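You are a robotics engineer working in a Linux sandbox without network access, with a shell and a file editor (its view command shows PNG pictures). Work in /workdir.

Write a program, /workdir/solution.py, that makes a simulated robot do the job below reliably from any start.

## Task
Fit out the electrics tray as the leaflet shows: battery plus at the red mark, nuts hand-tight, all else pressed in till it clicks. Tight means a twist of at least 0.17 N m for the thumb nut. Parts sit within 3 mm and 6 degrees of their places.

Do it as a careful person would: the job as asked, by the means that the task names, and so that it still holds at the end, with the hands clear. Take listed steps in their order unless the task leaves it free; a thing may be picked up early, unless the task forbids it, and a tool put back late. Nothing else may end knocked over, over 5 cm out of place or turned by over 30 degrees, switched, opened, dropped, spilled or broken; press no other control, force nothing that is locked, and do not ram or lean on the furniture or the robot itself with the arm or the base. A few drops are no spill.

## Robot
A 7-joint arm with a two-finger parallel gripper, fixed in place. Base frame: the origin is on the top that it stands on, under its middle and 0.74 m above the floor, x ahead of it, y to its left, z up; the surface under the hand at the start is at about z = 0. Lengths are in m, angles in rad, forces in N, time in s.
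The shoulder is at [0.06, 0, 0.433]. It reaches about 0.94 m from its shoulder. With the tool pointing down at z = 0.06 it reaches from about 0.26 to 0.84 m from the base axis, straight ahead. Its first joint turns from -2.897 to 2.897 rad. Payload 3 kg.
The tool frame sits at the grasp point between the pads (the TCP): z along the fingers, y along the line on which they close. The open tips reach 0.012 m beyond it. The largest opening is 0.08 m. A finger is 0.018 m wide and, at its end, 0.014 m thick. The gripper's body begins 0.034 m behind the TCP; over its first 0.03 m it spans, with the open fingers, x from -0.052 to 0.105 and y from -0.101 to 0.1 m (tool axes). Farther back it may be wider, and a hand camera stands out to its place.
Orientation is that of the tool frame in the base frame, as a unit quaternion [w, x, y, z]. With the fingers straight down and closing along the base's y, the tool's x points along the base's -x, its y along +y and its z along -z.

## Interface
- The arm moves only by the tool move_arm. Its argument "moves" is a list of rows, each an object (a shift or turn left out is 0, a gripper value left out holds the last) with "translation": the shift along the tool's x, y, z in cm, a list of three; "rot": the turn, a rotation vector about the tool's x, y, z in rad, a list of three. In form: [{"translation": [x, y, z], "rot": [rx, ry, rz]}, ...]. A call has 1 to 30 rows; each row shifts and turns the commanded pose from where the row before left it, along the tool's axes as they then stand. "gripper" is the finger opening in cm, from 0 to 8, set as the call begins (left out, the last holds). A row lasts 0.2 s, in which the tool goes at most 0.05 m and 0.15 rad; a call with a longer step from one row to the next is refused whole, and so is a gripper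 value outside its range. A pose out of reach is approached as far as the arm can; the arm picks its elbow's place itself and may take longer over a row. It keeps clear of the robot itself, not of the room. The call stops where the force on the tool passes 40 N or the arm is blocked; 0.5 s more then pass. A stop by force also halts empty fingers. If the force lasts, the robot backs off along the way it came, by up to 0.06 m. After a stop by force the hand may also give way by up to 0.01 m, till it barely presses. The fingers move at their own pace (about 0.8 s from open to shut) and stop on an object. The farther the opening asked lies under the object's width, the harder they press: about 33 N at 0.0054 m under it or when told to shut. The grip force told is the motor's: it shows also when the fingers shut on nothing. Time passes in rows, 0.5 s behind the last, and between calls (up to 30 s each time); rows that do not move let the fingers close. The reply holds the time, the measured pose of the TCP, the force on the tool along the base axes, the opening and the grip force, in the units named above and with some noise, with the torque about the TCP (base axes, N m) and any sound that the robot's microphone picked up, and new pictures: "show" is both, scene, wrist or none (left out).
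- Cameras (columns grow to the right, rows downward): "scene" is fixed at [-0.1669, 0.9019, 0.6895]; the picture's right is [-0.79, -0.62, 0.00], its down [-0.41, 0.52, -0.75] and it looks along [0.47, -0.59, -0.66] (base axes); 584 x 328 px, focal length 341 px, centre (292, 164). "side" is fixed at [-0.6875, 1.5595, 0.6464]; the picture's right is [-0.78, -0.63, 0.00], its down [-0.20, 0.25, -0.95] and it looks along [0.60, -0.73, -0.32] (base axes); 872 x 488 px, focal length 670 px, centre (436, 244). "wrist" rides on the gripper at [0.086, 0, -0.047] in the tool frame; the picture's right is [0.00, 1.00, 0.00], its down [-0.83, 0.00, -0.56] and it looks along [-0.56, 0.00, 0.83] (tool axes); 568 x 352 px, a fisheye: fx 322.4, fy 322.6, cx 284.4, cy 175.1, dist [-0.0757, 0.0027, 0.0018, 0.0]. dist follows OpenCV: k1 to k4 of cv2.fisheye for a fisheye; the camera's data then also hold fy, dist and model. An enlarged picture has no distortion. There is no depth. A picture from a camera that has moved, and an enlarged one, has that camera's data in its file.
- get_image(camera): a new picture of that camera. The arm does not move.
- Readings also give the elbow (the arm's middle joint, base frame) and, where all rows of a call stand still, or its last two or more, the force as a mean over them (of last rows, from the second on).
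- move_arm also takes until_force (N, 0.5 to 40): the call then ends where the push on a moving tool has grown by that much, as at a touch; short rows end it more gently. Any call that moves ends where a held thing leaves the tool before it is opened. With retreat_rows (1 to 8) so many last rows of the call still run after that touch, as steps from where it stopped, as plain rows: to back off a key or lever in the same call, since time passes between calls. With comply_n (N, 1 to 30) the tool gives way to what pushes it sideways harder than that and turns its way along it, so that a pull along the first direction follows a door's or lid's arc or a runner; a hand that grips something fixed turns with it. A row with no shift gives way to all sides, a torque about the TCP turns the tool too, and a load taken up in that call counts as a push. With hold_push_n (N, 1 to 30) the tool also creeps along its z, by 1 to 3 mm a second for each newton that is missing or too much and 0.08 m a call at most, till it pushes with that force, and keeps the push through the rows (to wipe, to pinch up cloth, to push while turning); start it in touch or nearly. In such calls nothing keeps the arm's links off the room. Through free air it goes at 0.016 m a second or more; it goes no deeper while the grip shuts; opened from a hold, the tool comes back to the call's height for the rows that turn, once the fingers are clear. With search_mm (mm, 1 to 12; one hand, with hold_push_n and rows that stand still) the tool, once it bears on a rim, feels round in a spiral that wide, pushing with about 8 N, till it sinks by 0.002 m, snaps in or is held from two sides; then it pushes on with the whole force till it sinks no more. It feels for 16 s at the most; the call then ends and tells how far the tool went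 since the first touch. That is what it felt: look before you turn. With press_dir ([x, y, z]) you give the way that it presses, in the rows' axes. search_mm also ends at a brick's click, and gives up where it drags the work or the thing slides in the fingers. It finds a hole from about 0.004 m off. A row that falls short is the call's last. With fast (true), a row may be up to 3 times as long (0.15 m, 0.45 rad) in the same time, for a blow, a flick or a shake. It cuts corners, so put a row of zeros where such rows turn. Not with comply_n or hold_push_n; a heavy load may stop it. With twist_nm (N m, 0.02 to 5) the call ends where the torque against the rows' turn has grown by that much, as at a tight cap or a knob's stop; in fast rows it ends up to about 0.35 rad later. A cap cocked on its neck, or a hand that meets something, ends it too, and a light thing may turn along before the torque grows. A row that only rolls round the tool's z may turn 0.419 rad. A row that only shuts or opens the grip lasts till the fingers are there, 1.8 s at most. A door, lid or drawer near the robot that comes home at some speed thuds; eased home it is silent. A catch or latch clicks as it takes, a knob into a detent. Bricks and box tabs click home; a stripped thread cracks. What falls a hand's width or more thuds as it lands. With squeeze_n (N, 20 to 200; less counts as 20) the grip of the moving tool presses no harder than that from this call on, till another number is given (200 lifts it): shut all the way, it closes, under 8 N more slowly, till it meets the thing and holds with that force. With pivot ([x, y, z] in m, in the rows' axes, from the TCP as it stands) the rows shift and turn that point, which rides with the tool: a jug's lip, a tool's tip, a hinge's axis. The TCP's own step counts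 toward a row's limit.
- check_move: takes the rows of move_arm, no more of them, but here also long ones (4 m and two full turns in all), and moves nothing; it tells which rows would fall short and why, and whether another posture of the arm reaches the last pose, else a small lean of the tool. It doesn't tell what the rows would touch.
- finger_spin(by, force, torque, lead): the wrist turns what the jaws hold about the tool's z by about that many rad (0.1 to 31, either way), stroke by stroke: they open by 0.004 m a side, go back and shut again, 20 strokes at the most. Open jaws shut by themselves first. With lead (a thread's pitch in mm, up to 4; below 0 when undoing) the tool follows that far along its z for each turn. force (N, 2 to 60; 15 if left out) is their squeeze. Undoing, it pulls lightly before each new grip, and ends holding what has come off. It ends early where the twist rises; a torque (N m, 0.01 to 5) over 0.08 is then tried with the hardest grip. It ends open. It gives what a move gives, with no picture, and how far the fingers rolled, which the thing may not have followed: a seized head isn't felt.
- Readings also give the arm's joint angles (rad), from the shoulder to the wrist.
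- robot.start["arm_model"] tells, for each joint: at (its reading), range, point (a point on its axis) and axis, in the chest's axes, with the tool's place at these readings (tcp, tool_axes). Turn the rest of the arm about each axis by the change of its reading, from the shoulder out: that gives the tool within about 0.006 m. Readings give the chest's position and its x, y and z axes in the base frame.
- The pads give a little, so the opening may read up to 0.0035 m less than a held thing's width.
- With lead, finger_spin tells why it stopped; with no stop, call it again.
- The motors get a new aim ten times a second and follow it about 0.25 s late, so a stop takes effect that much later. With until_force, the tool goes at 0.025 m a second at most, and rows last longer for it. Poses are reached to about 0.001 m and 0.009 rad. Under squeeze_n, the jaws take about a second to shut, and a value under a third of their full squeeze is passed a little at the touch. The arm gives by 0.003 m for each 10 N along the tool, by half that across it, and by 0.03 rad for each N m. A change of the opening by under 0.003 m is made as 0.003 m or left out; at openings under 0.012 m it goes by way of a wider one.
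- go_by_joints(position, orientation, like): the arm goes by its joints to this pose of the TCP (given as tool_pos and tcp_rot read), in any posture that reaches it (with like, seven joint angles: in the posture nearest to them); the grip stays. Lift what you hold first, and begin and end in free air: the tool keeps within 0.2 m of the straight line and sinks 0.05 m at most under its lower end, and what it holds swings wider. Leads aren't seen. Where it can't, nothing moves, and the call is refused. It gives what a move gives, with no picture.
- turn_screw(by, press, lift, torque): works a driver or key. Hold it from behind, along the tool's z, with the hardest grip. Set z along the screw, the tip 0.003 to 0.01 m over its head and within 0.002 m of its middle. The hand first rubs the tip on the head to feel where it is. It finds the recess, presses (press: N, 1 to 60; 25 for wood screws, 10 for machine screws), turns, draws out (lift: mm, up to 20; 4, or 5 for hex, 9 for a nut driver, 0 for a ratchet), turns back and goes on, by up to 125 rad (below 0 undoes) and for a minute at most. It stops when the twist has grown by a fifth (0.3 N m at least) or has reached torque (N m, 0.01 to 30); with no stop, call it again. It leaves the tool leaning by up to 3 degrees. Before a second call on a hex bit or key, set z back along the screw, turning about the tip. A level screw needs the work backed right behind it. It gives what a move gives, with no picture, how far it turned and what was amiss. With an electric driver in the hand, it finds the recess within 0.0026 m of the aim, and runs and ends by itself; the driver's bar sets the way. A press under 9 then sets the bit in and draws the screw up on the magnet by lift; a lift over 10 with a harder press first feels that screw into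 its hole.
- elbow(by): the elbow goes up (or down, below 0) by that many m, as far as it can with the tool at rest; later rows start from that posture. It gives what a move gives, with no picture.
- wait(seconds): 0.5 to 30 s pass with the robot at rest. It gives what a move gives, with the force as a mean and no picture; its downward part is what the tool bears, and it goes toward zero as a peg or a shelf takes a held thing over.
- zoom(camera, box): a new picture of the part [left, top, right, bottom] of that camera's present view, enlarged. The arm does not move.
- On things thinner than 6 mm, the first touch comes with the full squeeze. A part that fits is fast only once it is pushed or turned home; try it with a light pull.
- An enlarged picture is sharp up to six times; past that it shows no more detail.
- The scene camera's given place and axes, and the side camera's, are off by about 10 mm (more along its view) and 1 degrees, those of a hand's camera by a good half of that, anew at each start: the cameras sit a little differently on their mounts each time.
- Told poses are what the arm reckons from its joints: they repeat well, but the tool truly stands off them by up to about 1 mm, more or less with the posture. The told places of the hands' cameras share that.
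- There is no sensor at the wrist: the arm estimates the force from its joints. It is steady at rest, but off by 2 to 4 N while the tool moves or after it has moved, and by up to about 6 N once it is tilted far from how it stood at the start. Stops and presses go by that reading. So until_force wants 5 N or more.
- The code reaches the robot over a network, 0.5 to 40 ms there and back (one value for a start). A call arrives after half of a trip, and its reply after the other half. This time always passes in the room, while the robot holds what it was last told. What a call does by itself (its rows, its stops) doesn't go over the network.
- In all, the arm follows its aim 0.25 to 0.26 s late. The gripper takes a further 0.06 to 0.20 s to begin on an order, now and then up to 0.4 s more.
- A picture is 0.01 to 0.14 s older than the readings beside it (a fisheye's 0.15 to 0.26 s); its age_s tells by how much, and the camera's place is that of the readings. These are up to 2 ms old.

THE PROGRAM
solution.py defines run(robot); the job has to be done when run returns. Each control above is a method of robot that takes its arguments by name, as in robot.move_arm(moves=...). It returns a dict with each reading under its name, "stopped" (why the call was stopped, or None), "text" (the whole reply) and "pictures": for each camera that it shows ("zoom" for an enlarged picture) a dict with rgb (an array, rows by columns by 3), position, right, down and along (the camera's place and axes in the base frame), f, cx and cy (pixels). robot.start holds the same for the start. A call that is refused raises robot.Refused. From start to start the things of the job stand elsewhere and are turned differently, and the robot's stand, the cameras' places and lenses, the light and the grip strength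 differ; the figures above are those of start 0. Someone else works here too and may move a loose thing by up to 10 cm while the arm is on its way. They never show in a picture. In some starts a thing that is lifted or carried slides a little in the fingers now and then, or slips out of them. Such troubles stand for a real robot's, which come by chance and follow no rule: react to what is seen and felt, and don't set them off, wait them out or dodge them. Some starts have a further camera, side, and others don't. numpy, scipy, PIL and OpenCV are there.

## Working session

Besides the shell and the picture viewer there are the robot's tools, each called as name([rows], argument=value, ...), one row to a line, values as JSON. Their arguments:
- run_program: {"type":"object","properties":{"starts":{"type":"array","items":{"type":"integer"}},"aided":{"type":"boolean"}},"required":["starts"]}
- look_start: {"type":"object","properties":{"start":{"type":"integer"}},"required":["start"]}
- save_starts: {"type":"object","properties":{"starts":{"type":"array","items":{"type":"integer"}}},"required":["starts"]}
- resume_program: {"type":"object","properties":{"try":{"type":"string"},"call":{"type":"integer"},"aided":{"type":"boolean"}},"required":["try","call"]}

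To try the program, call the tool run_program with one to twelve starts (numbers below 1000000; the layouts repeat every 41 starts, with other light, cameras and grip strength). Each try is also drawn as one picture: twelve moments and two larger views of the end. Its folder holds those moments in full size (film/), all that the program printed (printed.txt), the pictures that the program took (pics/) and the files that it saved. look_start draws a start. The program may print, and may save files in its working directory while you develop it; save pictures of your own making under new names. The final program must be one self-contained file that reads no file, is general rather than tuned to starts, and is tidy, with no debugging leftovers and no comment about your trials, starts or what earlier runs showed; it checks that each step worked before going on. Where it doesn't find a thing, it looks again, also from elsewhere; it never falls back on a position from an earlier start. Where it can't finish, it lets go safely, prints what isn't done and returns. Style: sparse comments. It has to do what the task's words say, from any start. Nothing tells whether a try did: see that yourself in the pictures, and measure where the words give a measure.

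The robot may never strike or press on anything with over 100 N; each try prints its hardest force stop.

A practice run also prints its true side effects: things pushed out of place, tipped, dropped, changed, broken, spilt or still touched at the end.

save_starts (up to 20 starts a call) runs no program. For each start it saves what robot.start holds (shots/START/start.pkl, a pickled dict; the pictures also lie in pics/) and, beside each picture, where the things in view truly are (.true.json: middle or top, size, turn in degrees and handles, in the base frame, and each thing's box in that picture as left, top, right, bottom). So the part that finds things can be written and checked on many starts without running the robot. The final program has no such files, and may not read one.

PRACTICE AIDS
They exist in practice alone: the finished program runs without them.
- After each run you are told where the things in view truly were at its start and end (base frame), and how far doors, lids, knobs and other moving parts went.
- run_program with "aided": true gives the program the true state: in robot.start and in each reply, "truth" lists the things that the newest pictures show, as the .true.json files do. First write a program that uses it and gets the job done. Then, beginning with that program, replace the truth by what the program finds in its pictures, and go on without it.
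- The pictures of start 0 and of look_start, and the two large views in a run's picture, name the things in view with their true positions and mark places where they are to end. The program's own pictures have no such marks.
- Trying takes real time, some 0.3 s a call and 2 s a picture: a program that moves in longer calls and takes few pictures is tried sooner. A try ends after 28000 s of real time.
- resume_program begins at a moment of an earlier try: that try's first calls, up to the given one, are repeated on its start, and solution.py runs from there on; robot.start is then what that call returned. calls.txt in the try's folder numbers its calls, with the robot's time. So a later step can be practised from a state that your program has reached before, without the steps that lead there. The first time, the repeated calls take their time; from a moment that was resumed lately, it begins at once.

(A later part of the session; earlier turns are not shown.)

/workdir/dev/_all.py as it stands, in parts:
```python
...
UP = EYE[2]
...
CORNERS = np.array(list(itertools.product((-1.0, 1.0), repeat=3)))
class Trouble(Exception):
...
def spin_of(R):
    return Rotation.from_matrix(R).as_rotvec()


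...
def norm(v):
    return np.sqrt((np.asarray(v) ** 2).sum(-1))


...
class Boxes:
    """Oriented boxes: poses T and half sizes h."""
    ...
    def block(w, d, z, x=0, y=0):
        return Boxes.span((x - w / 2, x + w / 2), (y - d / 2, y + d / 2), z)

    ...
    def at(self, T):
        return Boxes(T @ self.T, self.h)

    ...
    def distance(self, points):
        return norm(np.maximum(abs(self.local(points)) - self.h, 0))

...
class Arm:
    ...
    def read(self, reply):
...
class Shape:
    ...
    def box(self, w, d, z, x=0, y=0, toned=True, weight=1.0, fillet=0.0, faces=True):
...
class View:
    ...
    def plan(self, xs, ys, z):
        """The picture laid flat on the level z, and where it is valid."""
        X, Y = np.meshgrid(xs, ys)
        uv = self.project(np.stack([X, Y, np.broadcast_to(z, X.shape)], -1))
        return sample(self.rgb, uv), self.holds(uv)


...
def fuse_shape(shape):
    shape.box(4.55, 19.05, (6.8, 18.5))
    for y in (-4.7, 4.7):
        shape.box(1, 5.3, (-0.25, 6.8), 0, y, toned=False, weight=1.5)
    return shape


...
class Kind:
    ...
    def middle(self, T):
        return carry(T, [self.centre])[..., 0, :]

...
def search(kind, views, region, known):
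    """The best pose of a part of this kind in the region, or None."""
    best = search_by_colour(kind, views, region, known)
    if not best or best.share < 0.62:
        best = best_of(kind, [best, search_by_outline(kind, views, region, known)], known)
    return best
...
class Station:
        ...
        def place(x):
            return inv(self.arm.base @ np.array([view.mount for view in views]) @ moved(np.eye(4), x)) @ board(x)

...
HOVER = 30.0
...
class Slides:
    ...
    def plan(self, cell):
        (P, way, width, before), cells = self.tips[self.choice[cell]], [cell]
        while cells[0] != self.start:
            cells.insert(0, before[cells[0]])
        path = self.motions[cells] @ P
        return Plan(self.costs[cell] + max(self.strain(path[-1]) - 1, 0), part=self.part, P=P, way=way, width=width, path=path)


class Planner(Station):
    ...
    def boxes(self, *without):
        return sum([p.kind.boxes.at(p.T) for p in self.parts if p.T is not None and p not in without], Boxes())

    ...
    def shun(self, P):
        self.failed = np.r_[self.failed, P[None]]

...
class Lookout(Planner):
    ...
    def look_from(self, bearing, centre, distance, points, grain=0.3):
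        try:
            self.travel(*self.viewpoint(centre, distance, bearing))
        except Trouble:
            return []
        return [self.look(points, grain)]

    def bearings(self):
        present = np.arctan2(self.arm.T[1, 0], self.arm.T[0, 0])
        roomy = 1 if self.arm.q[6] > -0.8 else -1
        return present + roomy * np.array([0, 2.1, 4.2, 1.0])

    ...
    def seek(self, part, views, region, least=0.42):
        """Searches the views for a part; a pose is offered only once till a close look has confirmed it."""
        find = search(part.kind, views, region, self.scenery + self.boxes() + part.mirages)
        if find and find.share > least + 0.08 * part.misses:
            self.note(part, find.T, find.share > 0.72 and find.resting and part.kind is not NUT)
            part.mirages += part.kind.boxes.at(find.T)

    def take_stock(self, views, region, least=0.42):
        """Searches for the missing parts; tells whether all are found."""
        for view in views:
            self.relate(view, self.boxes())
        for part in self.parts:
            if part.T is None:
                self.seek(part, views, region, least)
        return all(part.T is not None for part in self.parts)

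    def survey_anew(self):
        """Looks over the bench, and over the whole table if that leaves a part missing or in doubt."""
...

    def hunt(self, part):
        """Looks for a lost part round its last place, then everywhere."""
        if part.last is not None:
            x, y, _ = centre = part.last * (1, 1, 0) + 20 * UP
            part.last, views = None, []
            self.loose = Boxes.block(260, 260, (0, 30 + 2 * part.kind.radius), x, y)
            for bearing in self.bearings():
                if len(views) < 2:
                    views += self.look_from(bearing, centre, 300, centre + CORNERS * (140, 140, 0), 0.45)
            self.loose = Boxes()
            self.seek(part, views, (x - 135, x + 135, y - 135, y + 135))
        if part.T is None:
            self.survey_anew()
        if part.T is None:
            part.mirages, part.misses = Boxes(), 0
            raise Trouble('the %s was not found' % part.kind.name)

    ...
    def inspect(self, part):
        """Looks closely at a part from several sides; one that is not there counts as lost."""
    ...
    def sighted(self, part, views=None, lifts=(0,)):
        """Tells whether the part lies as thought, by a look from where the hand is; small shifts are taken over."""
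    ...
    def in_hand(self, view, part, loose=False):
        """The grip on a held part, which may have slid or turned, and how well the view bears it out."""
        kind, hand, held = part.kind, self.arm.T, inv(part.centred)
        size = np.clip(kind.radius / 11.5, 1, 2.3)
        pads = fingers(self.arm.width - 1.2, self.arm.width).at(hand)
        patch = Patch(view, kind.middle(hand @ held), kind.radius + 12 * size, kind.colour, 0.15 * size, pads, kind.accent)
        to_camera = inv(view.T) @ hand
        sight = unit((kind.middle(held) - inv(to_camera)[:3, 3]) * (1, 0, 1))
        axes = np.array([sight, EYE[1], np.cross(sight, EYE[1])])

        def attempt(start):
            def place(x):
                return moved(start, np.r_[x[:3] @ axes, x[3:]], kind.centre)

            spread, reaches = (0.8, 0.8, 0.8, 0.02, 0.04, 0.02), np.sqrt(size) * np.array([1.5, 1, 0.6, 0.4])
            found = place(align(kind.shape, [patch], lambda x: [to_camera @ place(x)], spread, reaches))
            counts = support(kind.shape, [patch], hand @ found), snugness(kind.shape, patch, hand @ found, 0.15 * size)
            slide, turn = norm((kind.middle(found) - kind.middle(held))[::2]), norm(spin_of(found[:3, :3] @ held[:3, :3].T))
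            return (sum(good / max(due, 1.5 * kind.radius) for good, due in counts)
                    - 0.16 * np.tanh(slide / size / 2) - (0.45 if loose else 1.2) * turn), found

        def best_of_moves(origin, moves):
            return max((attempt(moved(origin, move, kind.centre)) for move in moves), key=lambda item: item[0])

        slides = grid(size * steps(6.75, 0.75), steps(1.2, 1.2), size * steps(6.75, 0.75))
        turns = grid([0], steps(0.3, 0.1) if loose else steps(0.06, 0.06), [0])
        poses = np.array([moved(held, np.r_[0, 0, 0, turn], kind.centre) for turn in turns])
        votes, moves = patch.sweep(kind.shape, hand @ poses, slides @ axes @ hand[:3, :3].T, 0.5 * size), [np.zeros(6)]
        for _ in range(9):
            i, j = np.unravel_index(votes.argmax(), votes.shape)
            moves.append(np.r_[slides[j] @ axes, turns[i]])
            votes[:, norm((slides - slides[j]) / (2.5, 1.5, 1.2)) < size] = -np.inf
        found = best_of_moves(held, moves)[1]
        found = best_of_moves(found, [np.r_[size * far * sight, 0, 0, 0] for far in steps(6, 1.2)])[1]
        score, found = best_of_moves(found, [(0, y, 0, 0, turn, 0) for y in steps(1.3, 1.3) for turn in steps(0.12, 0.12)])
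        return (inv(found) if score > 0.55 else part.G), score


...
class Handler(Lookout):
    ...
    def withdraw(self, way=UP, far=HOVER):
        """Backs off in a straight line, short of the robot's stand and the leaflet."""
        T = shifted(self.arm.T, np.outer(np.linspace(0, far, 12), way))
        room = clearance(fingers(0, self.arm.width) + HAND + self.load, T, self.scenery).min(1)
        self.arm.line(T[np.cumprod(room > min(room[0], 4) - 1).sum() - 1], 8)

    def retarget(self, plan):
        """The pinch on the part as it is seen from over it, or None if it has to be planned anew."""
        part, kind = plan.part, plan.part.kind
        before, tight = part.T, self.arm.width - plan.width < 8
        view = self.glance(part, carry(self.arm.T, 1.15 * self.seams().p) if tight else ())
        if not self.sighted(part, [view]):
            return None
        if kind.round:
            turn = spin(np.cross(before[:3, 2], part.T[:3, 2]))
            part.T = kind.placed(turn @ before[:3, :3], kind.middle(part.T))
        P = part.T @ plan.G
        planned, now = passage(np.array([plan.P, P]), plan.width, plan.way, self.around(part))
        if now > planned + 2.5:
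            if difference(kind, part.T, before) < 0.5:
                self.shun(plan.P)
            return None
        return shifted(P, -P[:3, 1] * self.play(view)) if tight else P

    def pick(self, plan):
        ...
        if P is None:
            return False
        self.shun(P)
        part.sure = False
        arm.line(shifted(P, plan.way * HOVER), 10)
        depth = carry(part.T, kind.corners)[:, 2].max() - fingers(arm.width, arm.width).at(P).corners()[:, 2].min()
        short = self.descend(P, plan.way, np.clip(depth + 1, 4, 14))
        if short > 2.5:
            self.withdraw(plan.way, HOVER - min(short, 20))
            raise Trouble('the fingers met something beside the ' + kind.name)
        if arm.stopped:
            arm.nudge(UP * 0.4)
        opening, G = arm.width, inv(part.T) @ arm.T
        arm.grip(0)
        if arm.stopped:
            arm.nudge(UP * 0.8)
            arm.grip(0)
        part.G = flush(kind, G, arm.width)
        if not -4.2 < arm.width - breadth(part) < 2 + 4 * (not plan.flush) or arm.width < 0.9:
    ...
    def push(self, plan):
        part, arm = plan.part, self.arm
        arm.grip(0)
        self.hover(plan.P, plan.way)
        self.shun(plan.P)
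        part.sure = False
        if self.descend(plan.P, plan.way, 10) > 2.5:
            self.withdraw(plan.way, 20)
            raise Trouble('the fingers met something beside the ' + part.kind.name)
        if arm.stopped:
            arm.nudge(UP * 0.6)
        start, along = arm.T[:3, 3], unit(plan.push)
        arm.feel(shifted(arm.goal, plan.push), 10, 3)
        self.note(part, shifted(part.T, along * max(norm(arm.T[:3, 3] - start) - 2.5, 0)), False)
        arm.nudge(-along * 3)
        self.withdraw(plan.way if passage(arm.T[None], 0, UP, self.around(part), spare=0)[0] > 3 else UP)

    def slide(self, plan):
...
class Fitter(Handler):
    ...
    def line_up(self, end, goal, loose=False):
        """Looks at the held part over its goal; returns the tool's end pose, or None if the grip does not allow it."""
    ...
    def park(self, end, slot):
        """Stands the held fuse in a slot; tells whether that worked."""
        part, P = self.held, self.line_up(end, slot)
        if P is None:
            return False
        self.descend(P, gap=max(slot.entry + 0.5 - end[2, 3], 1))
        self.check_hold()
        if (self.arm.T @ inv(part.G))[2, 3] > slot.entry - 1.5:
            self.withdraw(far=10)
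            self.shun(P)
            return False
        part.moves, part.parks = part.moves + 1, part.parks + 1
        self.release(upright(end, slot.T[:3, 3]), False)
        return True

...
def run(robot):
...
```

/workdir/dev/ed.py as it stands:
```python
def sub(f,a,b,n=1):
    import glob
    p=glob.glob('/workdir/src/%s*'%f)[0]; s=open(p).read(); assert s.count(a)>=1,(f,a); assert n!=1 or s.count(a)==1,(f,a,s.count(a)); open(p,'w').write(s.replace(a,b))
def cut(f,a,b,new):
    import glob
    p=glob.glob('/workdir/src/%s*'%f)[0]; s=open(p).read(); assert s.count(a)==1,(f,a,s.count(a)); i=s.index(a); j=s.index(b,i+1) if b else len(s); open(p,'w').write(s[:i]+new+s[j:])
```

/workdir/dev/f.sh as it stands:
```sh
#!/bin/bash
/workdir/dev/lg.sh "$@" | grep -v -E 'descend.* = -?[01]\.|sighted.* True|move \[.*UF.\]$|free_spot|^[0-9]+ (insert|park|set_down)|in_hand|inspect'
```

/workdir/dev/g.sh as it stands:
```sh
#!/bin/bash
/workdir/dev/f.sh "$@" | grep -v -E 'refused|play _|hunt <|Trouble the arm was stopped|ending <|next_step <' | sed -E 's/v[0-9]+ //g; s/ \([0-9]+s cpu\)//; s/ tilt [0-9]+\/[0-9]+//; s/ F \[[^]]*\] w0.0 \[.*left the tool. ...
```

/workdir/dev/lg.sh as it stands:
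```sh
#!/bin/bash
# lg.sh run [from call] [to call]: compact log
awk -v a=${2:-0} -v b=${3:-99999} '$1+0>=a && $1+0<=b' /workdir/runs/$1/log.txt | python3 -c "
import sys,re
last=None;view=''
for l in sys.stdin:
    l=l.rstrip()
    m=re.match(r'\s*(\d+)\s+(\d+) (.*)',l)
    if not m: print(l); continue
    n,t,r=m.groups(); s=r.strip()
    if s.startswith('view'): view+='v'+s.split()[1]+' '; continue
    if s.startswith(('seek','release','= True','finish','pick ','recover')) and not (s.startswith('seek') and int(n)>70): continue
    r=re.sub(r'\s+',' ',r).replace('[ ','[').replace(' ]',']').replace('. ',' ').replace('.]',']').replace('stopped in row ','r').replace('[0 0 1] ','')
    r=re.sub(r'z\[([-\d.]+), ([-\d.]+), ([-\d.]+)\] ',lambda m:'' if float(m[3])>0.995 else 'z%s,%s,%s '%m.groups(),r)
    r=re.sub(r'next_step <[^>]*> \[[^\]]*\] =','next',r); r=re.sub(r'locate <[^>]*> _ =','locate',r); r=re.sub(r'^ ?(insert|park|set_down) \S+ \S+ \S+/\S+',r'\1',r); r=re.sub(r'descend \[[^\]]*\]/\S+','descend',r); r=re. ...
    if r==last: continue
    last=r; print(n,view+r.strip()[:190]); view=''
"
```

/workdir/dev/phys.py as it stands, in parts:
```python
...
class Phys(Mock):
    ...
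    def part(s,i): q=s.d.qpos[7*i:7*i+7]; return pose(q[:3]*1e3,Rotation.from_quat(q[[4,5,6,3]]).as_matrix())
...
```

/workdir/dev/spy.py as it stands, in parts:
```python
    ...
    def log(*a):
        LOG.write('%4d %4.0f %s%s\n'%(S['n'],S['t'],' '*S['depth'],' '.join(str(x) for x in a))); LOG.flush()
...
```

```bash
cd /workdir/dev; cp -r ../src src_v2g; cat > e.py <<'E'
from ed import *
sub('45','shape.box(4.55, 19.05','shape.box(4.7, 19.05')
cut('70','            slide, turn = norm((kind.middle(found)','        def best_of_moves','''            slide, turn = (kind.middle(found) - kind.middle(held)) / size, norm(spin_of(found[:3, :3] @ held[:3, :3].T))
            unlikely = (0.3 if loose else 1) * (1.25 * turn + 0.08 * max(-slide[2] - 0.7, 0)) + 0.16 * np.tanh(norm(slide[::2]) / 2)
            return sum(good / max(due, 1.5 * kind.radius) for good, due in counts) - unlikely, found

''')
sub('70','(0.3 if loose else 1) * (1.25 * turn + 0.08','(0.36 if loose else 1) * (1.2 * turn + 0.08')
sub('70','''        for _ in range(9):
            i, j = np.unravel''','''        votes[:, (slides @ axes[:, 2] < -2.5 * size) & (not loose)] = -np.inf
        for _ in range(9):
            i, j = np.unravel''')
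sub('70','''"""The grip on a held part, which may have slid or turned, and how well the view bears it out."""''','''"""The grip on a held part and how well the view bears it out. It may have slid, but deeper in only if loose."""''')
cut('70','    def hunt(self','        if part.T is None:\n            self.survey_anew()','''    def views_round(self, place, height):
        """Two wide views of a place, round which things of this height may stand anywhere."""
        centre, views = place * (1, 1, 0) + 20 * UP, []
        self.loose = Boxes.block(260, 260, (0, height), *place[:2])
        for bearing in self.bearings():
            if len(views) < 2:
                views += self.look_from(bearing, centre, 300, centre + CORNERS * (140, 140, 0), 0.45)
        self.loose = Boxes()
        return views

    def recheck(self, part):
        """Makes sure of the loose parts near one, since any of them may have been moved up to it."""
        centre = part.kind.middle(part.T)
        near = [p for p in self.parts if p is not part and p.T is not None and not p.seat
                and p.kind.boxes.at(p.T).distance(centre).min() < 130]
        views = near and self.views_round(centre, 60)
        for other in near:
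            sure = other.sure
            if views and self.sighted(other, views):
                other.sure = sure
            else:
                self.inspect(other)

    def hunt(self, part):
        """Looks for a lost part round its last place, then everywhere."""
        if part.last is not None:
            last, part.last = part.last, None
            views = self.views_round(last, 30 + 2 * part.kind.radius)
            self.seek(part, views, np.repeat(last[:2], 2) + (-135, 135, -135, 135))
''')
sub('80','''    def retarget(self, plan):''','''    def balk(self, plan, far):
        self.withdraw(plan.way, far)
        self.recheck(plan.part)
        raise Trouble('the fingers met something beside the ' + plan.part.kind.name)

    def retarget(self, plan):''')
sub('80','''            self.withdraw(plan.way, HOVER - min(short, 20))
            raise Trouble('the fingers met something beside the ' + kind.name)
''','''            self.balk(plan, HOVER - min(short, 20))
''')
sub('80','''            self.withdraw(plan.way, 20)
            raise Trouble('the fingers met something beside the ' + part.kind.name)
''','''            self.balk(plan, 20)
''',2)
sub('80','''        part, P = self.held, self.line_up(end, slot)
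        if P is None:
            return False
''','''        part, planned, P = self.held, end @ self.held.G, self.line_up(end, slot)
        if P is None:
            self.shun(planned)
            return False
''')
E
python3 e.py; cd ..; dev/f.sh 049_start144 1380 1460 | cut -c1-200 | head -40; sed -n 1415,1446p runs/049_start144/calls.txt | cut -c1-260
```

```text
1392 next (0.6 relay P=[-356.5 -140.3 34.2]/y-180,t0 Seat-100^0 w30 )
1413 drive = -0.44
1418 ###### [relay -35] rss 300
1420 !refused go_by_joints it found no way there; nothing moved [-0.29, -0.45, 0.0, 2.4, 0.0, 1.1, 0.73] [-1.54, 0.2, 0.88, 2.98, -1.19, 0.2, 0.53]
1421 !refused go_by_joints it found no way there; nothing moved [-0.87, -0.12, 0.39, 2.69, -0.61, 0.65, 0.64] [-1.54, 0.2, 0.88, 2.98, -1.19, 0.2, 0.53]
1422 !refused go_by_joints it found no way there; nothing moved [-1.19, 0.04, 0.63, 2.83, -0.89, 0.43, 0.58] [-1.54, 0.2, 0.88, 2.98, -1.19, 0.2, 0.53]
1423 !refused go_by_joints it found no way there; nothing moved [-1.16, -0.06, 0.64, 2.87, -0.69, 0.42, 0.42] [-1.54, 0.2, 0.88, 2.98, -1.19, 0.2, 0.53]
1424 !refused go_by_joints it found no way there; nothing moved [-1.09, -0.2, 0.7, 3.01, -0.22, 0.34, -0.05] [-1.54, 0.2, 0.88, 2.98, -1.19, 0.2, 0.53]
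1425 !refused go_by_joints it found no way there; nothing moved [-1.3, -0.45, -0.01, 2.4, -0.7, 0.28, 0.24] [-1.54, 0.2, 0.88, 2.98, -1.19, 0.2, 0.53]
1426 !refused go_by_joints it found no way there; nothing moved [-1.38, -0.12, 0.4, 2.68, -0.97, 0.25, 0.4] [-1.54, 0.2, 0.88, 2.98, -1.19, 0.2, 0.53]
1427 !refused go_by_joints it found no way there; nothing moved [-1.26, 0.04, 0.45, 2.83, -1.06, 0.22, 0.45] [-1.54, 0.2, 0.88, 2.98, -1.19, 0.2, 0.53]
1428 !refused go_by_joints it found no way there; nothing moved [-1.32, 0.11, 0.6, 2.91, -1.12, 0.2, 0.49] [-1.54, 0.2, 0.88, 2.98, -1.19, 0.2, 0.53]
1429 !refused go_by_joints it found no way there; nothing moved [-1.3, -0.45, -0.02, 2.4, -1.12, 0.21, 0.48] [-1.54, 0.2, 0.88, 2.98, -1.19, 0.2, 0.53]
1430 !refused go_by_joints it found no way there; nothing moved [-1.52, -0.45, -0.02, 2.4, -1.21, 0.2, 0.55] [-1.54, 0.2, 0.88, 2.98, -1.19, 0.2, 0.53]
1431 !refused go_by_joints it found no way there; nothing moved [-1.47, -0.12, 0.38, 2.68, -1.21, 0.21, 0.56] [-1.54, 0.2, 0.88, 2.98, -1.19, 0.2, 0.53]
1432 !refused go_by_joints it found no way there; nothing moved [-1.22, -0.35, 0.21, 2.72, -0.64, 0.36, 0.04] [-1.54, 0.2, 0.88, 2.98, -1.19, 0.2, 0.53]
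1433 !refused go_by_joints it found no way there; nothing moved [-1.12, -0.33, 0.39, 2.91, -0.39, 0.41, -0.14] [-1.54, 0.2, 0.88, 2.98, -1.19, 0.2, 0.53]
1434 !refused go_by_joints it found no way there; nothing moved [-1.26, -0.06, 0.58, 2.94, -0.8, 0.31, 0.21] [-1.54, 0.2, 0.88, 2.98, -1.19, 0.2, 0.53]
1435 !refused go_by_joints it found no way there; nothing moved [-1.22, -0.09, 0.75, 2.91, -0.3, 0.36, -0.13] [-1.54, 0.2, 0.88, 2.98, -1.19, 0.2, 0.53]
1436 !refused go_by_joints it found no way there; nothing moved [-1.29, 0.05, 0.74, 2.94, -0.72, 0.28, 0.18] [-1.54, 0.2, 0.88, 2.98, -1.19, 0.2, 0.53]
1436 !refused go_by_joints it found no way there; nothing moved [-1.29, 0.05, 0.74, 2.94, -0.72, 0.28, 0.18] [-1.42, 0.13, 0.81, 2.96, -0.95, 0.24, 0.36]
1437 !refused go_by_joints it found no way there; nothing moved [-1.51, -0.0, 0.21, 2.1, -0.71, 0.28, 0.18] [-1.54, 0.2, 0.88, 2.98, -1.19, 0.2, 0.53]
1438 !refused go_by_joints it found no way there; nothing moved [-1.44, 0.1, 0.48, 2.54, -0.95, 0.24, 0.35] [-1.54, 0.2, 0.88, 2.98, -1.19, 0.2, 0.53]
1439 !refused go_by_joints it found no way there; nothing moved [-1.33, 0.05, 0.56, 2.81, -0.78, 0.19, 0.22] [-1.54, 0.2, 0.88, 2.98, -1.19, 0.2, 0.53]
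1440 !refused go_by_joints it found no way there; nothing moved [-1.48, 0.0, 0.16, 2.1, -0.76, 0.19, 0.2] [-1.54, 0.2, 0.88, 2.98, -1.19, 0.2, 0.53]
1441 !refused go_by_joints it found no way there; nothing moved [-1.55, 0.0, 0.04, 2.1, -0.99, 0.19, 0.37] [-1.54, 0.2, 0.88, 2.98, -1.19, 0.2, 0.53]
1442 !refused go_by_joints it found no way there; nothing moved [-1.53, -0.45, -0.01, 2.4, -0.99, 0.2, 0.37] [-1.54, 0.2, 0.88, 2.98, -1.19, 0.2, 0.53]
1443 !refused go_by_joints it found no way there; nothing moved [-1.48, 0.0, -0.05, 2.1, 0.0, 1.1, 0.38] [-1.54, 0.2, 0.88, 2.98, -1.19, 0.2, 0.53]
1449 v204 v205 locate ([261.5 7.2 27.4] 0.85 R) ERR[0.5 0.2 -0.6] tilt 0/0
1449 next (1.6 relay P=[261.5 7.2 40.9]/y57,t7 Seat-35^0 w24 )
1415 1938.0 s move_arm
1416 1939.7 s move_arm
1417 1940.7 s wait
1418 1940.7 s zoom
1419 1942.1 s go_by_joints
1420 1945.0 s go_by_joints
1421 1946.7 s go_by_joints
1422 1947.9 s go_by_joints
1423 1949.0 s go_by_joints
1424 1950.3 s go_by_joints
1425 1952.2 s go_by_joints
1426 1953.7 s go_by_joints
1427 1954.8 s go_by_joints
1428 1955.8 s go_by_joints
1429 1957.6 s go_by_joints
1430 1959.4 s go_by_joints
1431 1960.8 s go_by_joints
1432 1963.0 s go_by_joints
1433 1964.1 s go_by_joints
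1434 1965.4 s go_by_joints
1435 1966.8 s go_by_joints
1436 1968.1 s go_by_joints
1437 1970.3 s go_by_joints
1438 1971.7 s go_by_joints
1439 1973.0 s go_by_joints
1440 1974.9 s go_by_joints
1441 1976.7 s go_by_joints
1442 1978.9 s go_by_joints
1443 1981.0 s go_by_joints
1444 1986.3 s go_by_joints
1445 1987.3 s wait
1446 1987.3 s zoom
```

```bash
cd /workdir; python3 - <<'E'
import glob,re,collections
rows=[]
for p in sorted(glob.glob('runs/04[4-9]*/log.txt')):
    L=open(p).read().split('\n'); run=[]; 
    for i,l in enumerate(L):
        m=re.search(r'(\d+) +!refused go_by_joints (.*?);.* (\[[^\]]*\]) (\[[^\]]*\])',l)
        if m:
            if run and int(m[1])-run[-1][0]>3: rows.append((p,run,nxt)); run=[]
            run.append((int(m[1]),m[2],m[4])); nxt=[x for x in L[i+1:i+4]]
    if run: rows.append((p,run,nxt))
print(collections.Counter(len(r) for _,r,_ in rows))
for p,r,n in rows:
    if len(r)>4: print(p[5:17],r[0][0],len(r),collections.Counter(x[2] for x in r).most_common(1),'|',' '.join(n[0].split())[:90])
E
dev/g.sh 049_start147 100 745 | head -120
```

```text
Counter({1: 62, 2: 17, 6: 16, 4: 9, 7: 9, 5: 9, 3: 9, 8: 6, 10: 4, 12: 4, 11: 3, 25: 3, 13: 2, 21: 2, 24: 2, 14: 1, 20: 1, 42: 1, 22: 1})
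044_start49/ 188 8 [('[-0.09, 0.07, 0.74, 2.75, -0.24, 0.36, -2.2]', 1)] | 125 203 view 21 (568, 568) drift [0. 0. 0.] tool [-180.5 -160.3 47.4]/y-157,t0
044_start57/ 4383 6 [('[-0.75, 0.46, 1.15, 3.01, -0.72, 0.25, -1.61]', 5)] | 2638 4394 view 489 (568, 568) drift [ 1.5 -0.3 0.7] tool [-31.1 -80.8 81.1]/y-112,t-20
044_start67/ 892 7 [('[0.38, 0.46, 0.0, 2.73, 0.01, -0.05, -0.41]', 2)] | 649 901 !refused go_by_joints it found no way there; nothing moved [0.93, 0.0, -0.13, 2.08
044_start67/ 901 5 [('[0.38, 0.46, 0.0, 2.73, 0.01, -0.05, -0.41]', 1)] | 654 912 view 83 (568, 1107) drift [0.5 0.2 0.4] tool [ 1.4 -47.8 85.8]/y-179,t0
044_start79/ 253 8 [('[0.87, -0.15, -0.16, 2.95, 0.38, 0.68, -2.77]', 1)] | 174 259 !refused go_by_joints it found no way there; nothing moved [0.8, 0.0, -0.04, 2.09,
044_start79/ 259 6 [('[0.39, 0.16, 0.3, 2.86, -0.4, 0.19, -2.07]', 1)] | 175 264 !refused go_by_joints it found no way there; nothing moved [0.76, -0.45, 0.03, 2.4
044_start79/ 264 6 [('[0.79, 0.21, 0.01, 2.44, -0.66, -0.05, -1.84]', 1)] | 176 268 !refused go_by_joints it found no way there; nothing moved [0.71, 0.0, 0.05, 2.1, 
044_start79/ 268 10 [('[0.77, -0.02, 0.05, 2.6, -0.65, -0.05, -1.85]', 1)] | 178 278 !refused go_by_joints it found no way there; nothing moved [0.67, -0.45, 0.01, 2.4
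044_start79/ 278 6 [('[0.73, 0.21, 0.05, 2.44, -0.65, -0.05, -1.85]', 1)] | 179 283 !refused go_by_joints it found no way there; nothing moved [0.63, 0.0, 0.03, 2.1, 
044_start79/ 283 7 [('[0.72, -0.02, 0.04, 2.59, -0.64, -0.06, -1.85]', 1)] | 180 288 !refused go_by_joints it found no way there; nothing moved [0.61, -0.45, 0.02, 2.4
044_start79/ 288 6 [('[0.3, -0.03, 0.55, 2.46, -0.0, 0.17, -2.39]', 1)] | 182 294 !refused go_by_joints it found no way there; nothing moved [0.56, -0.45, 0.01, 2.4
044_start79/ 300 12 [('[0.7, 0.22, 0.05, 2.38, -0.65, -0.04, -1.79]', 2)] | 186 311 !refused go_by_joints it found no way there; nothing moved [0.48, -0.45, 0.0, 2.4,
044_start79/ 311 6 [('[0.34, 0.04, 0.47, 2.4, -0.18, 0.15, -2.19]', 1)] | 188 317 !refused go_by_joints it found no way there; nothing moved [0.45, -0.45, 0.0, 2.4,
044_start79/ 317 8 [('[0.92, -0.51, -0.1, 2.69, 0.26, 1.24, -2.42]', 1)] | 189 326 !refused go_by_joints it found no way there; nothing moved [0.43, 0.0, 0.03, 2.1, 
044_start79/ 326 6 [('[0.95, 0.14, -0.06, 2.81, 0.64, 0.54, -2.87]', 1)] | 190 331 !refused go_by_joints it found no way there; nothing moved [0.42, -0.45, 0.01, 2.4
044_start81/ 269 11 [('[0.1, 0.11, 0.64, 2.75, -0.21, 0.25, -2.21]', 1)] | 180 278 !refused go_by_joints it found no way there; nothing moved [0.79, 0.0, -0.04, 2.1,
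044_start81/ 278 6 [('[0.32, 0.21, 0.37, 2.81, -0.49, 0.16, -1.98]', 1)] | 181 283 !refused go_by_joints it found no way there; nothing moved [0.75, -0.45, 0.02, 2.4
044_start81/ 283 6 [('[0.76, 0.22, 0.01, 2.43, -0.74, -0.06, -1.75]', 1)] | 182 287 !refused go_by_joints it found no way there; nothing moved [0.71, 0.0, 0.04, 2.1, 
044_start81/ 287 7 [('[0.74, -0.01, 0.05, 2.59, -0.72, -0.06, -1.77]', 1)] | 183 295 !refused go_by_joints it found no way there; nothing moved [0.68, -0.45, 0.02, 2.4
044_start81/ 295 6 [('[0.72, 0.22, 0.06, 2.43, -0.72, -0.06, -1.78]', 1)] | 184 300 !refused go_by_joints it found no way there; nothing moved [0.65, 0.0, 0.02, 2.11,
044_start81/ 300 7 [('[0.7, -0.01, 0.05, 2.58, -0.71, -0.07, -1.78]', 1)] | 185 305 !refused go_by_joints it found no way there; nothing moved [0.64, -0.45, 0.01, 2.4
044_start81/ 305 10 [('[0.22, -0.03, 0.63, 2.46, 0.03, 0.16, -2.4]', 1)] | 188 319 !refused go_by_joints it found no way there; nothing moved [0.57, 0.0, 0.03, 2.1, 
044_start81/ 323 8 [('[0.72, 0.23, 0.04, 2.37, -0.69, -0.04, -1.73]', 1)] | 191 331 !refused go_by_joints it found no way there; nothing moved [0.52, -0.45, 0.01, 2.4
044_start81/ 331 13 [('[0.32, 0.04, 0.51, 2.4, -0.2, 0.14, -2.16]', 1)] | 194 346 !refused go_by_joints it found no way there; nothing moved [0.44, 0.0, 0.04, 2.1, 
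044_start81/ 346 5 [('[0.9, 0.15, -0.05, 2.8, 0.62, 0.57, -2.88]', 1)] | 195 351 !refused go_by_joints it found no way there; nothing moved [0.46, -0.45, -0.01, 2.
044_start81/ 351 6 [('[0.63, 0.23, 0.05, 2.39, -0.66, -0.05, -1.77]', 1)] | 197 358 !refused go_by_joints it found no way there; nothing moved [0.43, -0.45, 0.01, 2.4
044_start81/ 358 6 [('[0.25, 0.02, 0.52, 2.42, -0.14, 0.15, -2.21]', 1)] | 199 364 !refused go_by_joints it found no way there; nothing moved [0.42, -0.45, -0.02, 2.
044_start81/ 364 7 [('[0.86, -0.54, -0.1, 2.71, 0.25, 1.28, -2.47]', 1)] | 200 371 !refused go_by_joints it found no way there; nothing moved [0.41, 0.0, 0.01, 2.1, 
044_start81/ 371 11 [('[0.72, 0.24, 0.0, 2.36, -2.11, -0.04, -1.84]', 2)] | 204 384 !refused go_by_joints it found no way there; nothing moved [0.7, -0.45, 0.0, 2.4, 
046_start120 112 10 [('[1.26, 0.2, 0.0, 2.53, -0.0, 0.41, -2.28]', 2)] | 69 120 !refused go_by_joints it found no way there; nothing moved [1.14, 0.0, -0.14, 2.1, 
046_start120 120 7 [('[0.89, 0.39, -0.37, 2.53, -1.18, -0.08, -1.55]', 1)] | 70 124 !refused go_by_joints it found no way there; nothing moved [1.18, -0.45, -0.02, 2.4
046_start120 124 14 [('[1.22, 0.11, -0.01, 2.39, -1.16, -0.23, -1.47]', 2)] | 72 133 !refused go_by_joints it found no way there; nothing moved [1.17, -0.45, -0.02, 2.4
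046_start120 133 21 [('[1.22, 0.12, -0.01, 2.36, -1.17, -0.2, 0.1]', 2)] | 77 148 !refused go_by_joints it found no way there; nothing moved [1.06, -0.0, 0.03, 2.1, 
046_start120 148 25 [('[1.22, 0.35, 0.02, 2.23, -1.17, -0.23, 0.56]', 2)] | 83 165 !refused go_by_joints it found no way there; nothing moved [1.01, -0.0, 0.03, 2.1, 
046_start120 165 5 [('[1.56, 0.7, 0.0, 2.39, 0.0, 0.05, -3.15]', 1)] | 84 169 !refused go_by_joints it found no way there; nothing moved [1.0, -0.45, 0.01, 2.4, 
046_start120 169 21 [('[1.56, -0.02, -0.0, 2.54, 0.0, 0.62, -3.15]', 2)] | 89 184 !refused go_by_joints it found no way there; nothing moved [0.83, 0.0, 0.04, 2.1, -
046_start120 184 6 [('[1.55, 0.7, 0.0, 2.38, 0.0, 0.06, 1.55]', 1)] | 90 188 !refused go_by_joints it found no way there; nothing moved [0.82, -0.45, 0.01, 2.4,
046_start120 188 20 [('[1.56, -0.01, -0.0, 2.53, 0.0, 0.63, 1.55]', 2)] | 95 202 !refused go_by_joints it found no way there; nothing moved [0.68, 0.0, 0.04, 2.1, -
046_start120 202 6 [('[1.27, 0.7, -0.0, 2.32, 0.0, 0.12, -0.7]', 1)] | 96 206 !refused go_by_joints it found no way there; nothing moved [0.66, -0.45, 0.02, 2.4,
046_start120 206 7 [('[0.97, 0.35, 0.02, 2.21, -1.15, -0.21, -0.7]', 1)] | 99 213 . go_b [-234.5 91.8 445.1] F [-1.8 2.3 -0.6] w0.0 ['heard: thud', 'stopped: the hel
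046_start121 291 12 [('[-0.65, 0.34, 0.19, 2.86, -1.25, 0.12, -2.45]', 3)] | 195 302 !refused go_by_joints it found no way there; nothing moved [-1.35, 0.0, 0.23, 2.1,
046_start121 302 13 [('[-1.0, 0.17, 0.21, 2.48, 0.53, -0.2, -0.87]', 2)] | 200 316 !refused go_by_joints it found no way there; nothing moved [-0.27, 0.0, -0.34, 2.5
046_start121 1276 12 [('[0.71, -0.03, -0.03, 2.81, -2.38, -0.29, 1.46]', 4)] | 831 1292 !refused go_by_joints it found no way there; nothing moved [0.63, -0.45, 0.02, 2.
046_start121 1292 25 [('[1.16, -0.58, 0.4, 2.89, 0.16, 0.84, 1.84]', 2)] | 833 1298 !refused go_by_joints it found no way there; nothing moved [0.54, -0.45, 0.01, 2.
046_start121 1298 42 [('[0.73, -0.45, 0.0, 2.4, 0.64, 0.51, -2.48]', 2)] | 837 1307 !pick Trouble the arm found no way to a place
046_start90/ 591 8 [('[1.39, 0.78, 0.0, 2.17, -0.0, 0.2, 1.79]', 2)] | 414 597 !refused go_by_joints it found no way there; nothing moved [1.33, -0.45, 0.02, 2.4
046_start90/ 597 12 [('[1.2, 0.14, 0.2, 2.32, -1.0, -0.11, -0.03]', 2)] | 416 606 !refused go_by_joints it found no way there; nothing moved [1.26, -0.45, 0.02, 2.4
046_start90/ 606 22 [('[1.35, 0.14, 0.01, 2.36, -1.16, -0.19, -2.4]', 2)] | 421 622 !refused go_by_joints it found no way there; nothing moved [1.08, 0.0, 0.04, 2.1, 
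046_start90/ 622 24 [('[1.32, 0.37, 0.02, 2.19, -1.14, -0.18, -2.37]', 2)] | 427 640 !refused go_by_joints it found no way there; nothing moved [1.26, 0.12, -0.05, 2.1
046_start90/ 640 5 [('[1.41, 0.68, 0.0, 2.5, -0.0, -0.04, -3.3]', 1)] | 431 648 view 54 (568, 568) drift [-0. 0. 0.] tool [-135. -160.5 33.6]/y0,t0
046_start94/ 429 5 [('[0.33, 0.21, -0.01, 2.52, -0.0, 0.41, -2.82]', 1)] | 272 435 !refused go_by_joints it found no way there; nothing moved [-1.96, 0.31, 1.28, 2.7
046_start94/ 435 10 [('[-0.6, 0.6, 0.44, 2.47, 1.05, -0.19, -0.9]', 1)] | 273 446 !refused go_by_joints it found no way there; nothing moved [-2.19, -0.0, 0.23, 2.1
046_start94/ 472 7 [('[-0.68, 0.14, -0.01, 2.36, 1.16, -0.18, -0.82]', 1)] | 283 481 !refused go_by_joints it found no way there; nothing moved [-1.85, 0.0, -0.07, 2.1
046_start94/ 481 5 [('[-1.92, -0.45, 0.0, 2.4, 0.0, 1.1, 0.83]', 1)] | 284 486 !refused go_by_joints it found no way there; nothing moved [-1.8, -0.45, -0.03, 2.
046_start94/ 486 5 [('[-0.58, -0.45, 0.0, 2.4, 1.14, -0.19, -0.81]', 1)] | 286 494 !refused go_by_joints it found no way there; nothing moved [-1.75, -0.45, -0.0, 2.
046_start94/ 499 6 [('[-0.51, 0.13, -0.0, 2.39, 1.13, -0.21, -1.17]', 1)] | 290 509 !refused go_by_joints it found no way there; nothing moved [-1.62, -0.45, 0.01, 2.
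046_start94/ 518 7 [('[-0.44, 0.13, 0.01, 2.39, 1.16, -0.21, 0.17]', 2)] | 295 527 !refused go_by_joints it found no way there; nothing moved [-1.55, -0.0, -0.04, 2.
046_start94/ 527 5 [('[-0.42, 0.0, 0.0, 2.1, 1.16, -0.21, 0.17]', 1)] | 296 531 !refused go_by_joints it found no way there; nothing moved [-1.59, -0.45, 0.02, 2.
046_start94/ 541 5 [('[-0.37, 0.34, -0.03, 2.33, 1.18, -0.28, -1.04]', 2)] | 301 548 !refused go_by_joints it found no way there; nothing moved [-1.44, 0.0, -0.04, 2.1
046_start94/ 552 8 [('[-0.53, 0.09, 0.13, 2.16, 2.28, -0.33, -2.23]', 2)] | 305 563 !refused go_by_joints it found no way there; nothing moved [-1.38, 0.0, -0.04, 2.1
046_start94/ 571 11 [('[1.07, 0.38, -1.49, 2.42, 0.87, 0.15, 0.16]', 2)] | 310 580 !set_down Trouble there is no clear way to a place
047_start127 196 24 [('[-0.1, 0.24, 0.86, 2.98, -1.41, 0.22, 0.58]', 14)] | 152 226 view 21 (568, 568) drift [-0.5 -0.5 0.3] tool [148.3 -42.7 134.4]/y-59,t-17
047_start132 718 6 [('[-0.45, 0.16, 0.66, 2.96, -1.1, 0.11, -2.1]', 6)] | 541 730 view 75 (568, 568) drift [ 0.2 -0.2 -0.1] tool [265.1 20.6 62.4]/y-75,t0
049_start144 1945 25 [('[-1.54, 0.2, 0.88, 2.98, -1.19, 0.2, 0.53]', 24)] | 1446 1987 view 204 (568, 568) drift [ 0.1 -0.2 0.3] tool [283.1 20.9 144.1]/y-150,t-16
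105 go_b [-26.3 -147.5 106.7] DROP
115 seek 30 A fuse ([52.9 -11.4 27.6] z-0.51,-0.86,-0.0 0.88 R) 0s
115 next (8.0 30 A fuse P=[58 -14.3 39]/y-210,t0 floor w19 )
135 move [-13.9 -142.9 19.2] F [0.4 2.3 1.4] w3.6 ['r5: the held thing left the tool']
135 !set_down Trouble the 30 A fuse slipped from the fingers
135 seek 30 A fuse None 0s
175 seek 30 A fuse ([-107.6 20.8 35.2] 0.43 R) 28s
178 go_b [-251.1 -221.5 331.6] DROP
245 seek 30 A fuse ([-9.7 -73.8 23.9] z0.01,-1.0,0.0 0.53 R) 79s
252 locate ([-13 -74.5 27.6] z0.0,-1.0,0.0 0.53 R) ERR[319 97.5 24.6]
255 locate ([-12.4 -73.7 27.6] z1.0,0.01,-0.0 0.48 R) ERR[319.6 98.3 24.6]
265 seek 30 A fuse ([-0.9 -47.8 32.6] z0.01,-1.0,0.01 0.61 free) 4s
271 locate ([-1 -65.2 34.5] z-1.0,0.06,0.0 0.38 R) ERR[331 106.8 31.5]
281 seek 30 A fuse ([3.5 -44.9 34.7] 0.51 R) 4s
287 locate ([3.6 -44.3 34.8] 0.46 R) ERR[335.6 127.7 31.8]
290 locate ([-9.3 -49.8 34.1] z0.0,0.0,-1.0 0.49 R) ERR[322.7 122.2 31.1]
298 seek 30 A fuse ([-7.9 -66.2 36.6] z0.2,0.15,0.97 0.50 free) 4s
304 locate ([-9.4 -74 25.8] z-0.0,-0.95,-0.31 0.63 free) ERR[322.6 98 22.8]
307 locate ([-12.4 -73.7 27.8] z1.0,-0.01,0.0 0.47 R) ERR[319.6 98.3 24.8]
315 seek 30 A fuse ([-89 -49.9 34.7] z0.0,-0.0,-1.0 0.50 R) 4s
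321 locate ([-84.3 -44.5 32.5] z-0.05,0.01,-1.0 0.59 free) ERR[247.7 127.5 29.5]
324 locate ([-88.2 -49.5 35.2] z0.0,-0.0,-1.0 0.47 R) ERR[243.8 122.5 32.2]
332 seek 30 A fuse ([-19.7 -61.6 34.2] z1.0,-0.07,0.0 0.47 R) 4s
338 locate ([-9.4 -70.9 27.3] z0.01,-1.0,0.0 0.47 R) ERR[322.6 101.1 24.3]
341 locate ([-9.4 -80.5 26.9] z-0.0,1.0,-0.0 0.50 R) ERR[322.6 91.5 23.9]
349 seek 30 A fuse ([-68.2 -50.3 34.3] z-0.02,-1.0,0.0 0.41 R) 4s
387 seek 30 A fuse ([-332.5 -173.1 2.6] z-0.21,-0.98,0.0 0.86 R) 1s
387 next (3.7 30 A fuse P=[-334.8 -184.2 15.6]/y-101,t45 Slot-98^3 w19 )
418 locate ([-97.3 -48.4 33.7] z0.43,-0.01,0.9 0.91 R) ERR[0.7 -0.4 -0.3]
418 next (1.8 30 A fuse P=[-95.7 -48.4 51.9]/y-181,t-25 Seat-8^0 w19 )
443 drive = -0.31
448 ###### [20 A fuse -28] rss 467
448 next (12.2 20 A fuse P=[192.4 -32.1 28.1]/y90,t17 drag->[160.8 -54.9 28.1]/y-253,t17 w0 )
456 locate ([195.3 -28.7 11.4] z-0.86,0.5,-0.0 0.90 R) ERR[0.3 0.3 -0.6]
456 next (11.6 20 A fuse P=[188.7 -33.2 28]/y-75,t-17 drag->[159.5 -40.1 28]/y-42,t-17 w0 )
456 slide (11.6 20 A fuse P=[188.7 -33.2 28]/y-75,t-17 drag->[159.5 -40.1 28]/y-42,t-17 w0 )
471 locate ([175.7 -37.9 11.3] z-0.9,0.44,-0.0 0.82 R) ERR[-0.3 0.1 -0.7]
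471 next (9.4 20 A fuse P=[172.9 -42 27.9]/y-240,t17 drag->[172.6 -46.4 27.9]/y71,t17 w0 )
471 slide (9.4 20 A fuse P=[172.9 -42 27.9]/y-240,t17 drag->[172.6 -46.4 27.9]/y71,t17 w0 )
489 locate ([178.8 -44.9 11.4] z-0.51,0.86,0.0 0.91 R) ERR[-0.2 0.1 -0.6]
489 next (6.1 20 A fuse P=[178.3 -44.1 23.6]/y-59,t-10 floor w19 )
511 next (3.1 20 A fuse P=[-17.8 -147 15.5]/y-67,t45 Slot180^2 w19 )
545 locate ([179.6 -9.9 18.3] z-0.28,-0.0,0.96 0.87 R) ERR[0.6 0.1 0.3]
545 next (1.1 20 A fuse P=[176.4 -9.9 35.8]/y-179,t15 Seat-28^0 w19 )
566 drive = -0.90
571 ###### [10 A fuse -48] rss 467
571 next (11.6 10 A fuse P=[191.1 15.2 25.8]/y-90,t0 drag->[195.1 17.2 25.8]/y-154,t0 w0 )
578 locate ([187.9 16.6 11.3] z0.89,-0.45,-0.0 0.90 R) ERR[0.9 -0.4 -0.7]
578 next (11.7 10 A fuse P=[191 15 25.8]/y-90,t0 drag->[195 17 25.8]/y-154,t0 w0 )
578 slide (11.7 10 A fuse P=[191 15 25.8]/y-90,t0 drag->[195 17 25.8]/y-154,t0 w0 )
596 locate ([192.7 18.9 11.4] z0.04,-1.0,0.0 0.90 R) ERR[0.7 -0.1 -0.6]
596 next (5.9 10 A fuse P=[192.7 18 23.2]/y-267,t0 floor w19 )
617 next (2.9 10 A fuse P=[-83.3 -147.6 15.5]/y-112,t45 Slot180^2 w19 )
649 locate ([179.3 -9.8 18.1] z-0.19,-0.0,0.98 0.88 R) ERR[0.3 0.2 0.1]
649 next (1.0 10 A fuse P=[172.3 -9.8 35]/y-179,t10 Seat-48^0 w19 )
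671 drive = -0.83
676 ###### [15 A fuse -68] rss 467
676 next (8.0 regulator P=[300.1 114.9 37.6]/y-180,t0 floor w42 )
701 next (6.2 15 A fuse P=[255.3 90 22.7]/y-244,t-5 floor w19 )
724 next (3.1 15 A fuse P=[-76.8 -146.7 15.5]/y-67,t45 Slot180^2 w19 )
740 go_b [115.6 -76.9 107.9] DROP
```

```bash
cd /workdir; grep -h -E "left the tool" runs/04[4-9]*/log.txt | grep -v ' w0.0 ' | cut -c1-200 | head -30; grep -c -E "left the tool" runs/04[4-9]*/log.txt | awk -F: '{s+=$2} END {print s}'; grep -n -B6 -A6 -E " 135 .*left the tool" runs/049_start147/log.txt | cut -c1-220
```

```text
 857 1177  . go_b [440.9 173.4  34.1] F [-1.4  0.8 -0.1] w6.5 ['stopped: the held thing left the tool']
 135  191  . move [ -13.9 -142.9   19.2] F [0.4 2.3 1.4] w3.6 ['stopped in row 5: the held thing left the tool']
76
58- 126  180  descend [ 58.4 -14.3  39. ]/y-211,t0 [0. 0. 1.] 4.03 = 0.13 
59- 129  184 = True 
60- 129  184 set_down [13.   0.   2.5]/y0,t90 [30 A fuse -8]
61- 129  184  free_spot <30 A fuse None> [13.   0.   2.5]/y0,t90 19.00 [ 58.2 -14.6  72.5] [30 A fuse -8] = [  -8.  -135.     2.5]/y22,t90 
62- 133  189  view 20 (568, 568) drift [0.  0.  0.2] tool [ -14.  -143.    34.8]/y-247,t0
63- 133  189  in_hand 1.60 shift [0.6 0.7 0.9] turn [-0.7 -0.2  0.8] w17.7 ERR[ 1.4  0.2 -0.8] tilt 89/87
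64: 135  191  . move [ -13.9 -142.9   19.2] F [0.4 2.3 1.4] w3.6 ['stopped in row 5: the held thing left the tool']
65- 135  191 !set_down Trouble the 30 A fuse slipped from the fingers
66- 135  191 recover 
67- 135  191 hunt <30 A fuse None>
68- 135  191  seek 30 A fuse None 0s
69- 175  228  seek 30 A fuse Find([-107.6   20.8   35.2] z[-0.0, -0.0, 1.0] 0.43 R)  28s
70- 178  266  . go_b [-251.1 -221.5  331.6] F [-4.5  1.   0.2] w0.0 ['heard: thud', 'stopped: the held thing left the tool']
```

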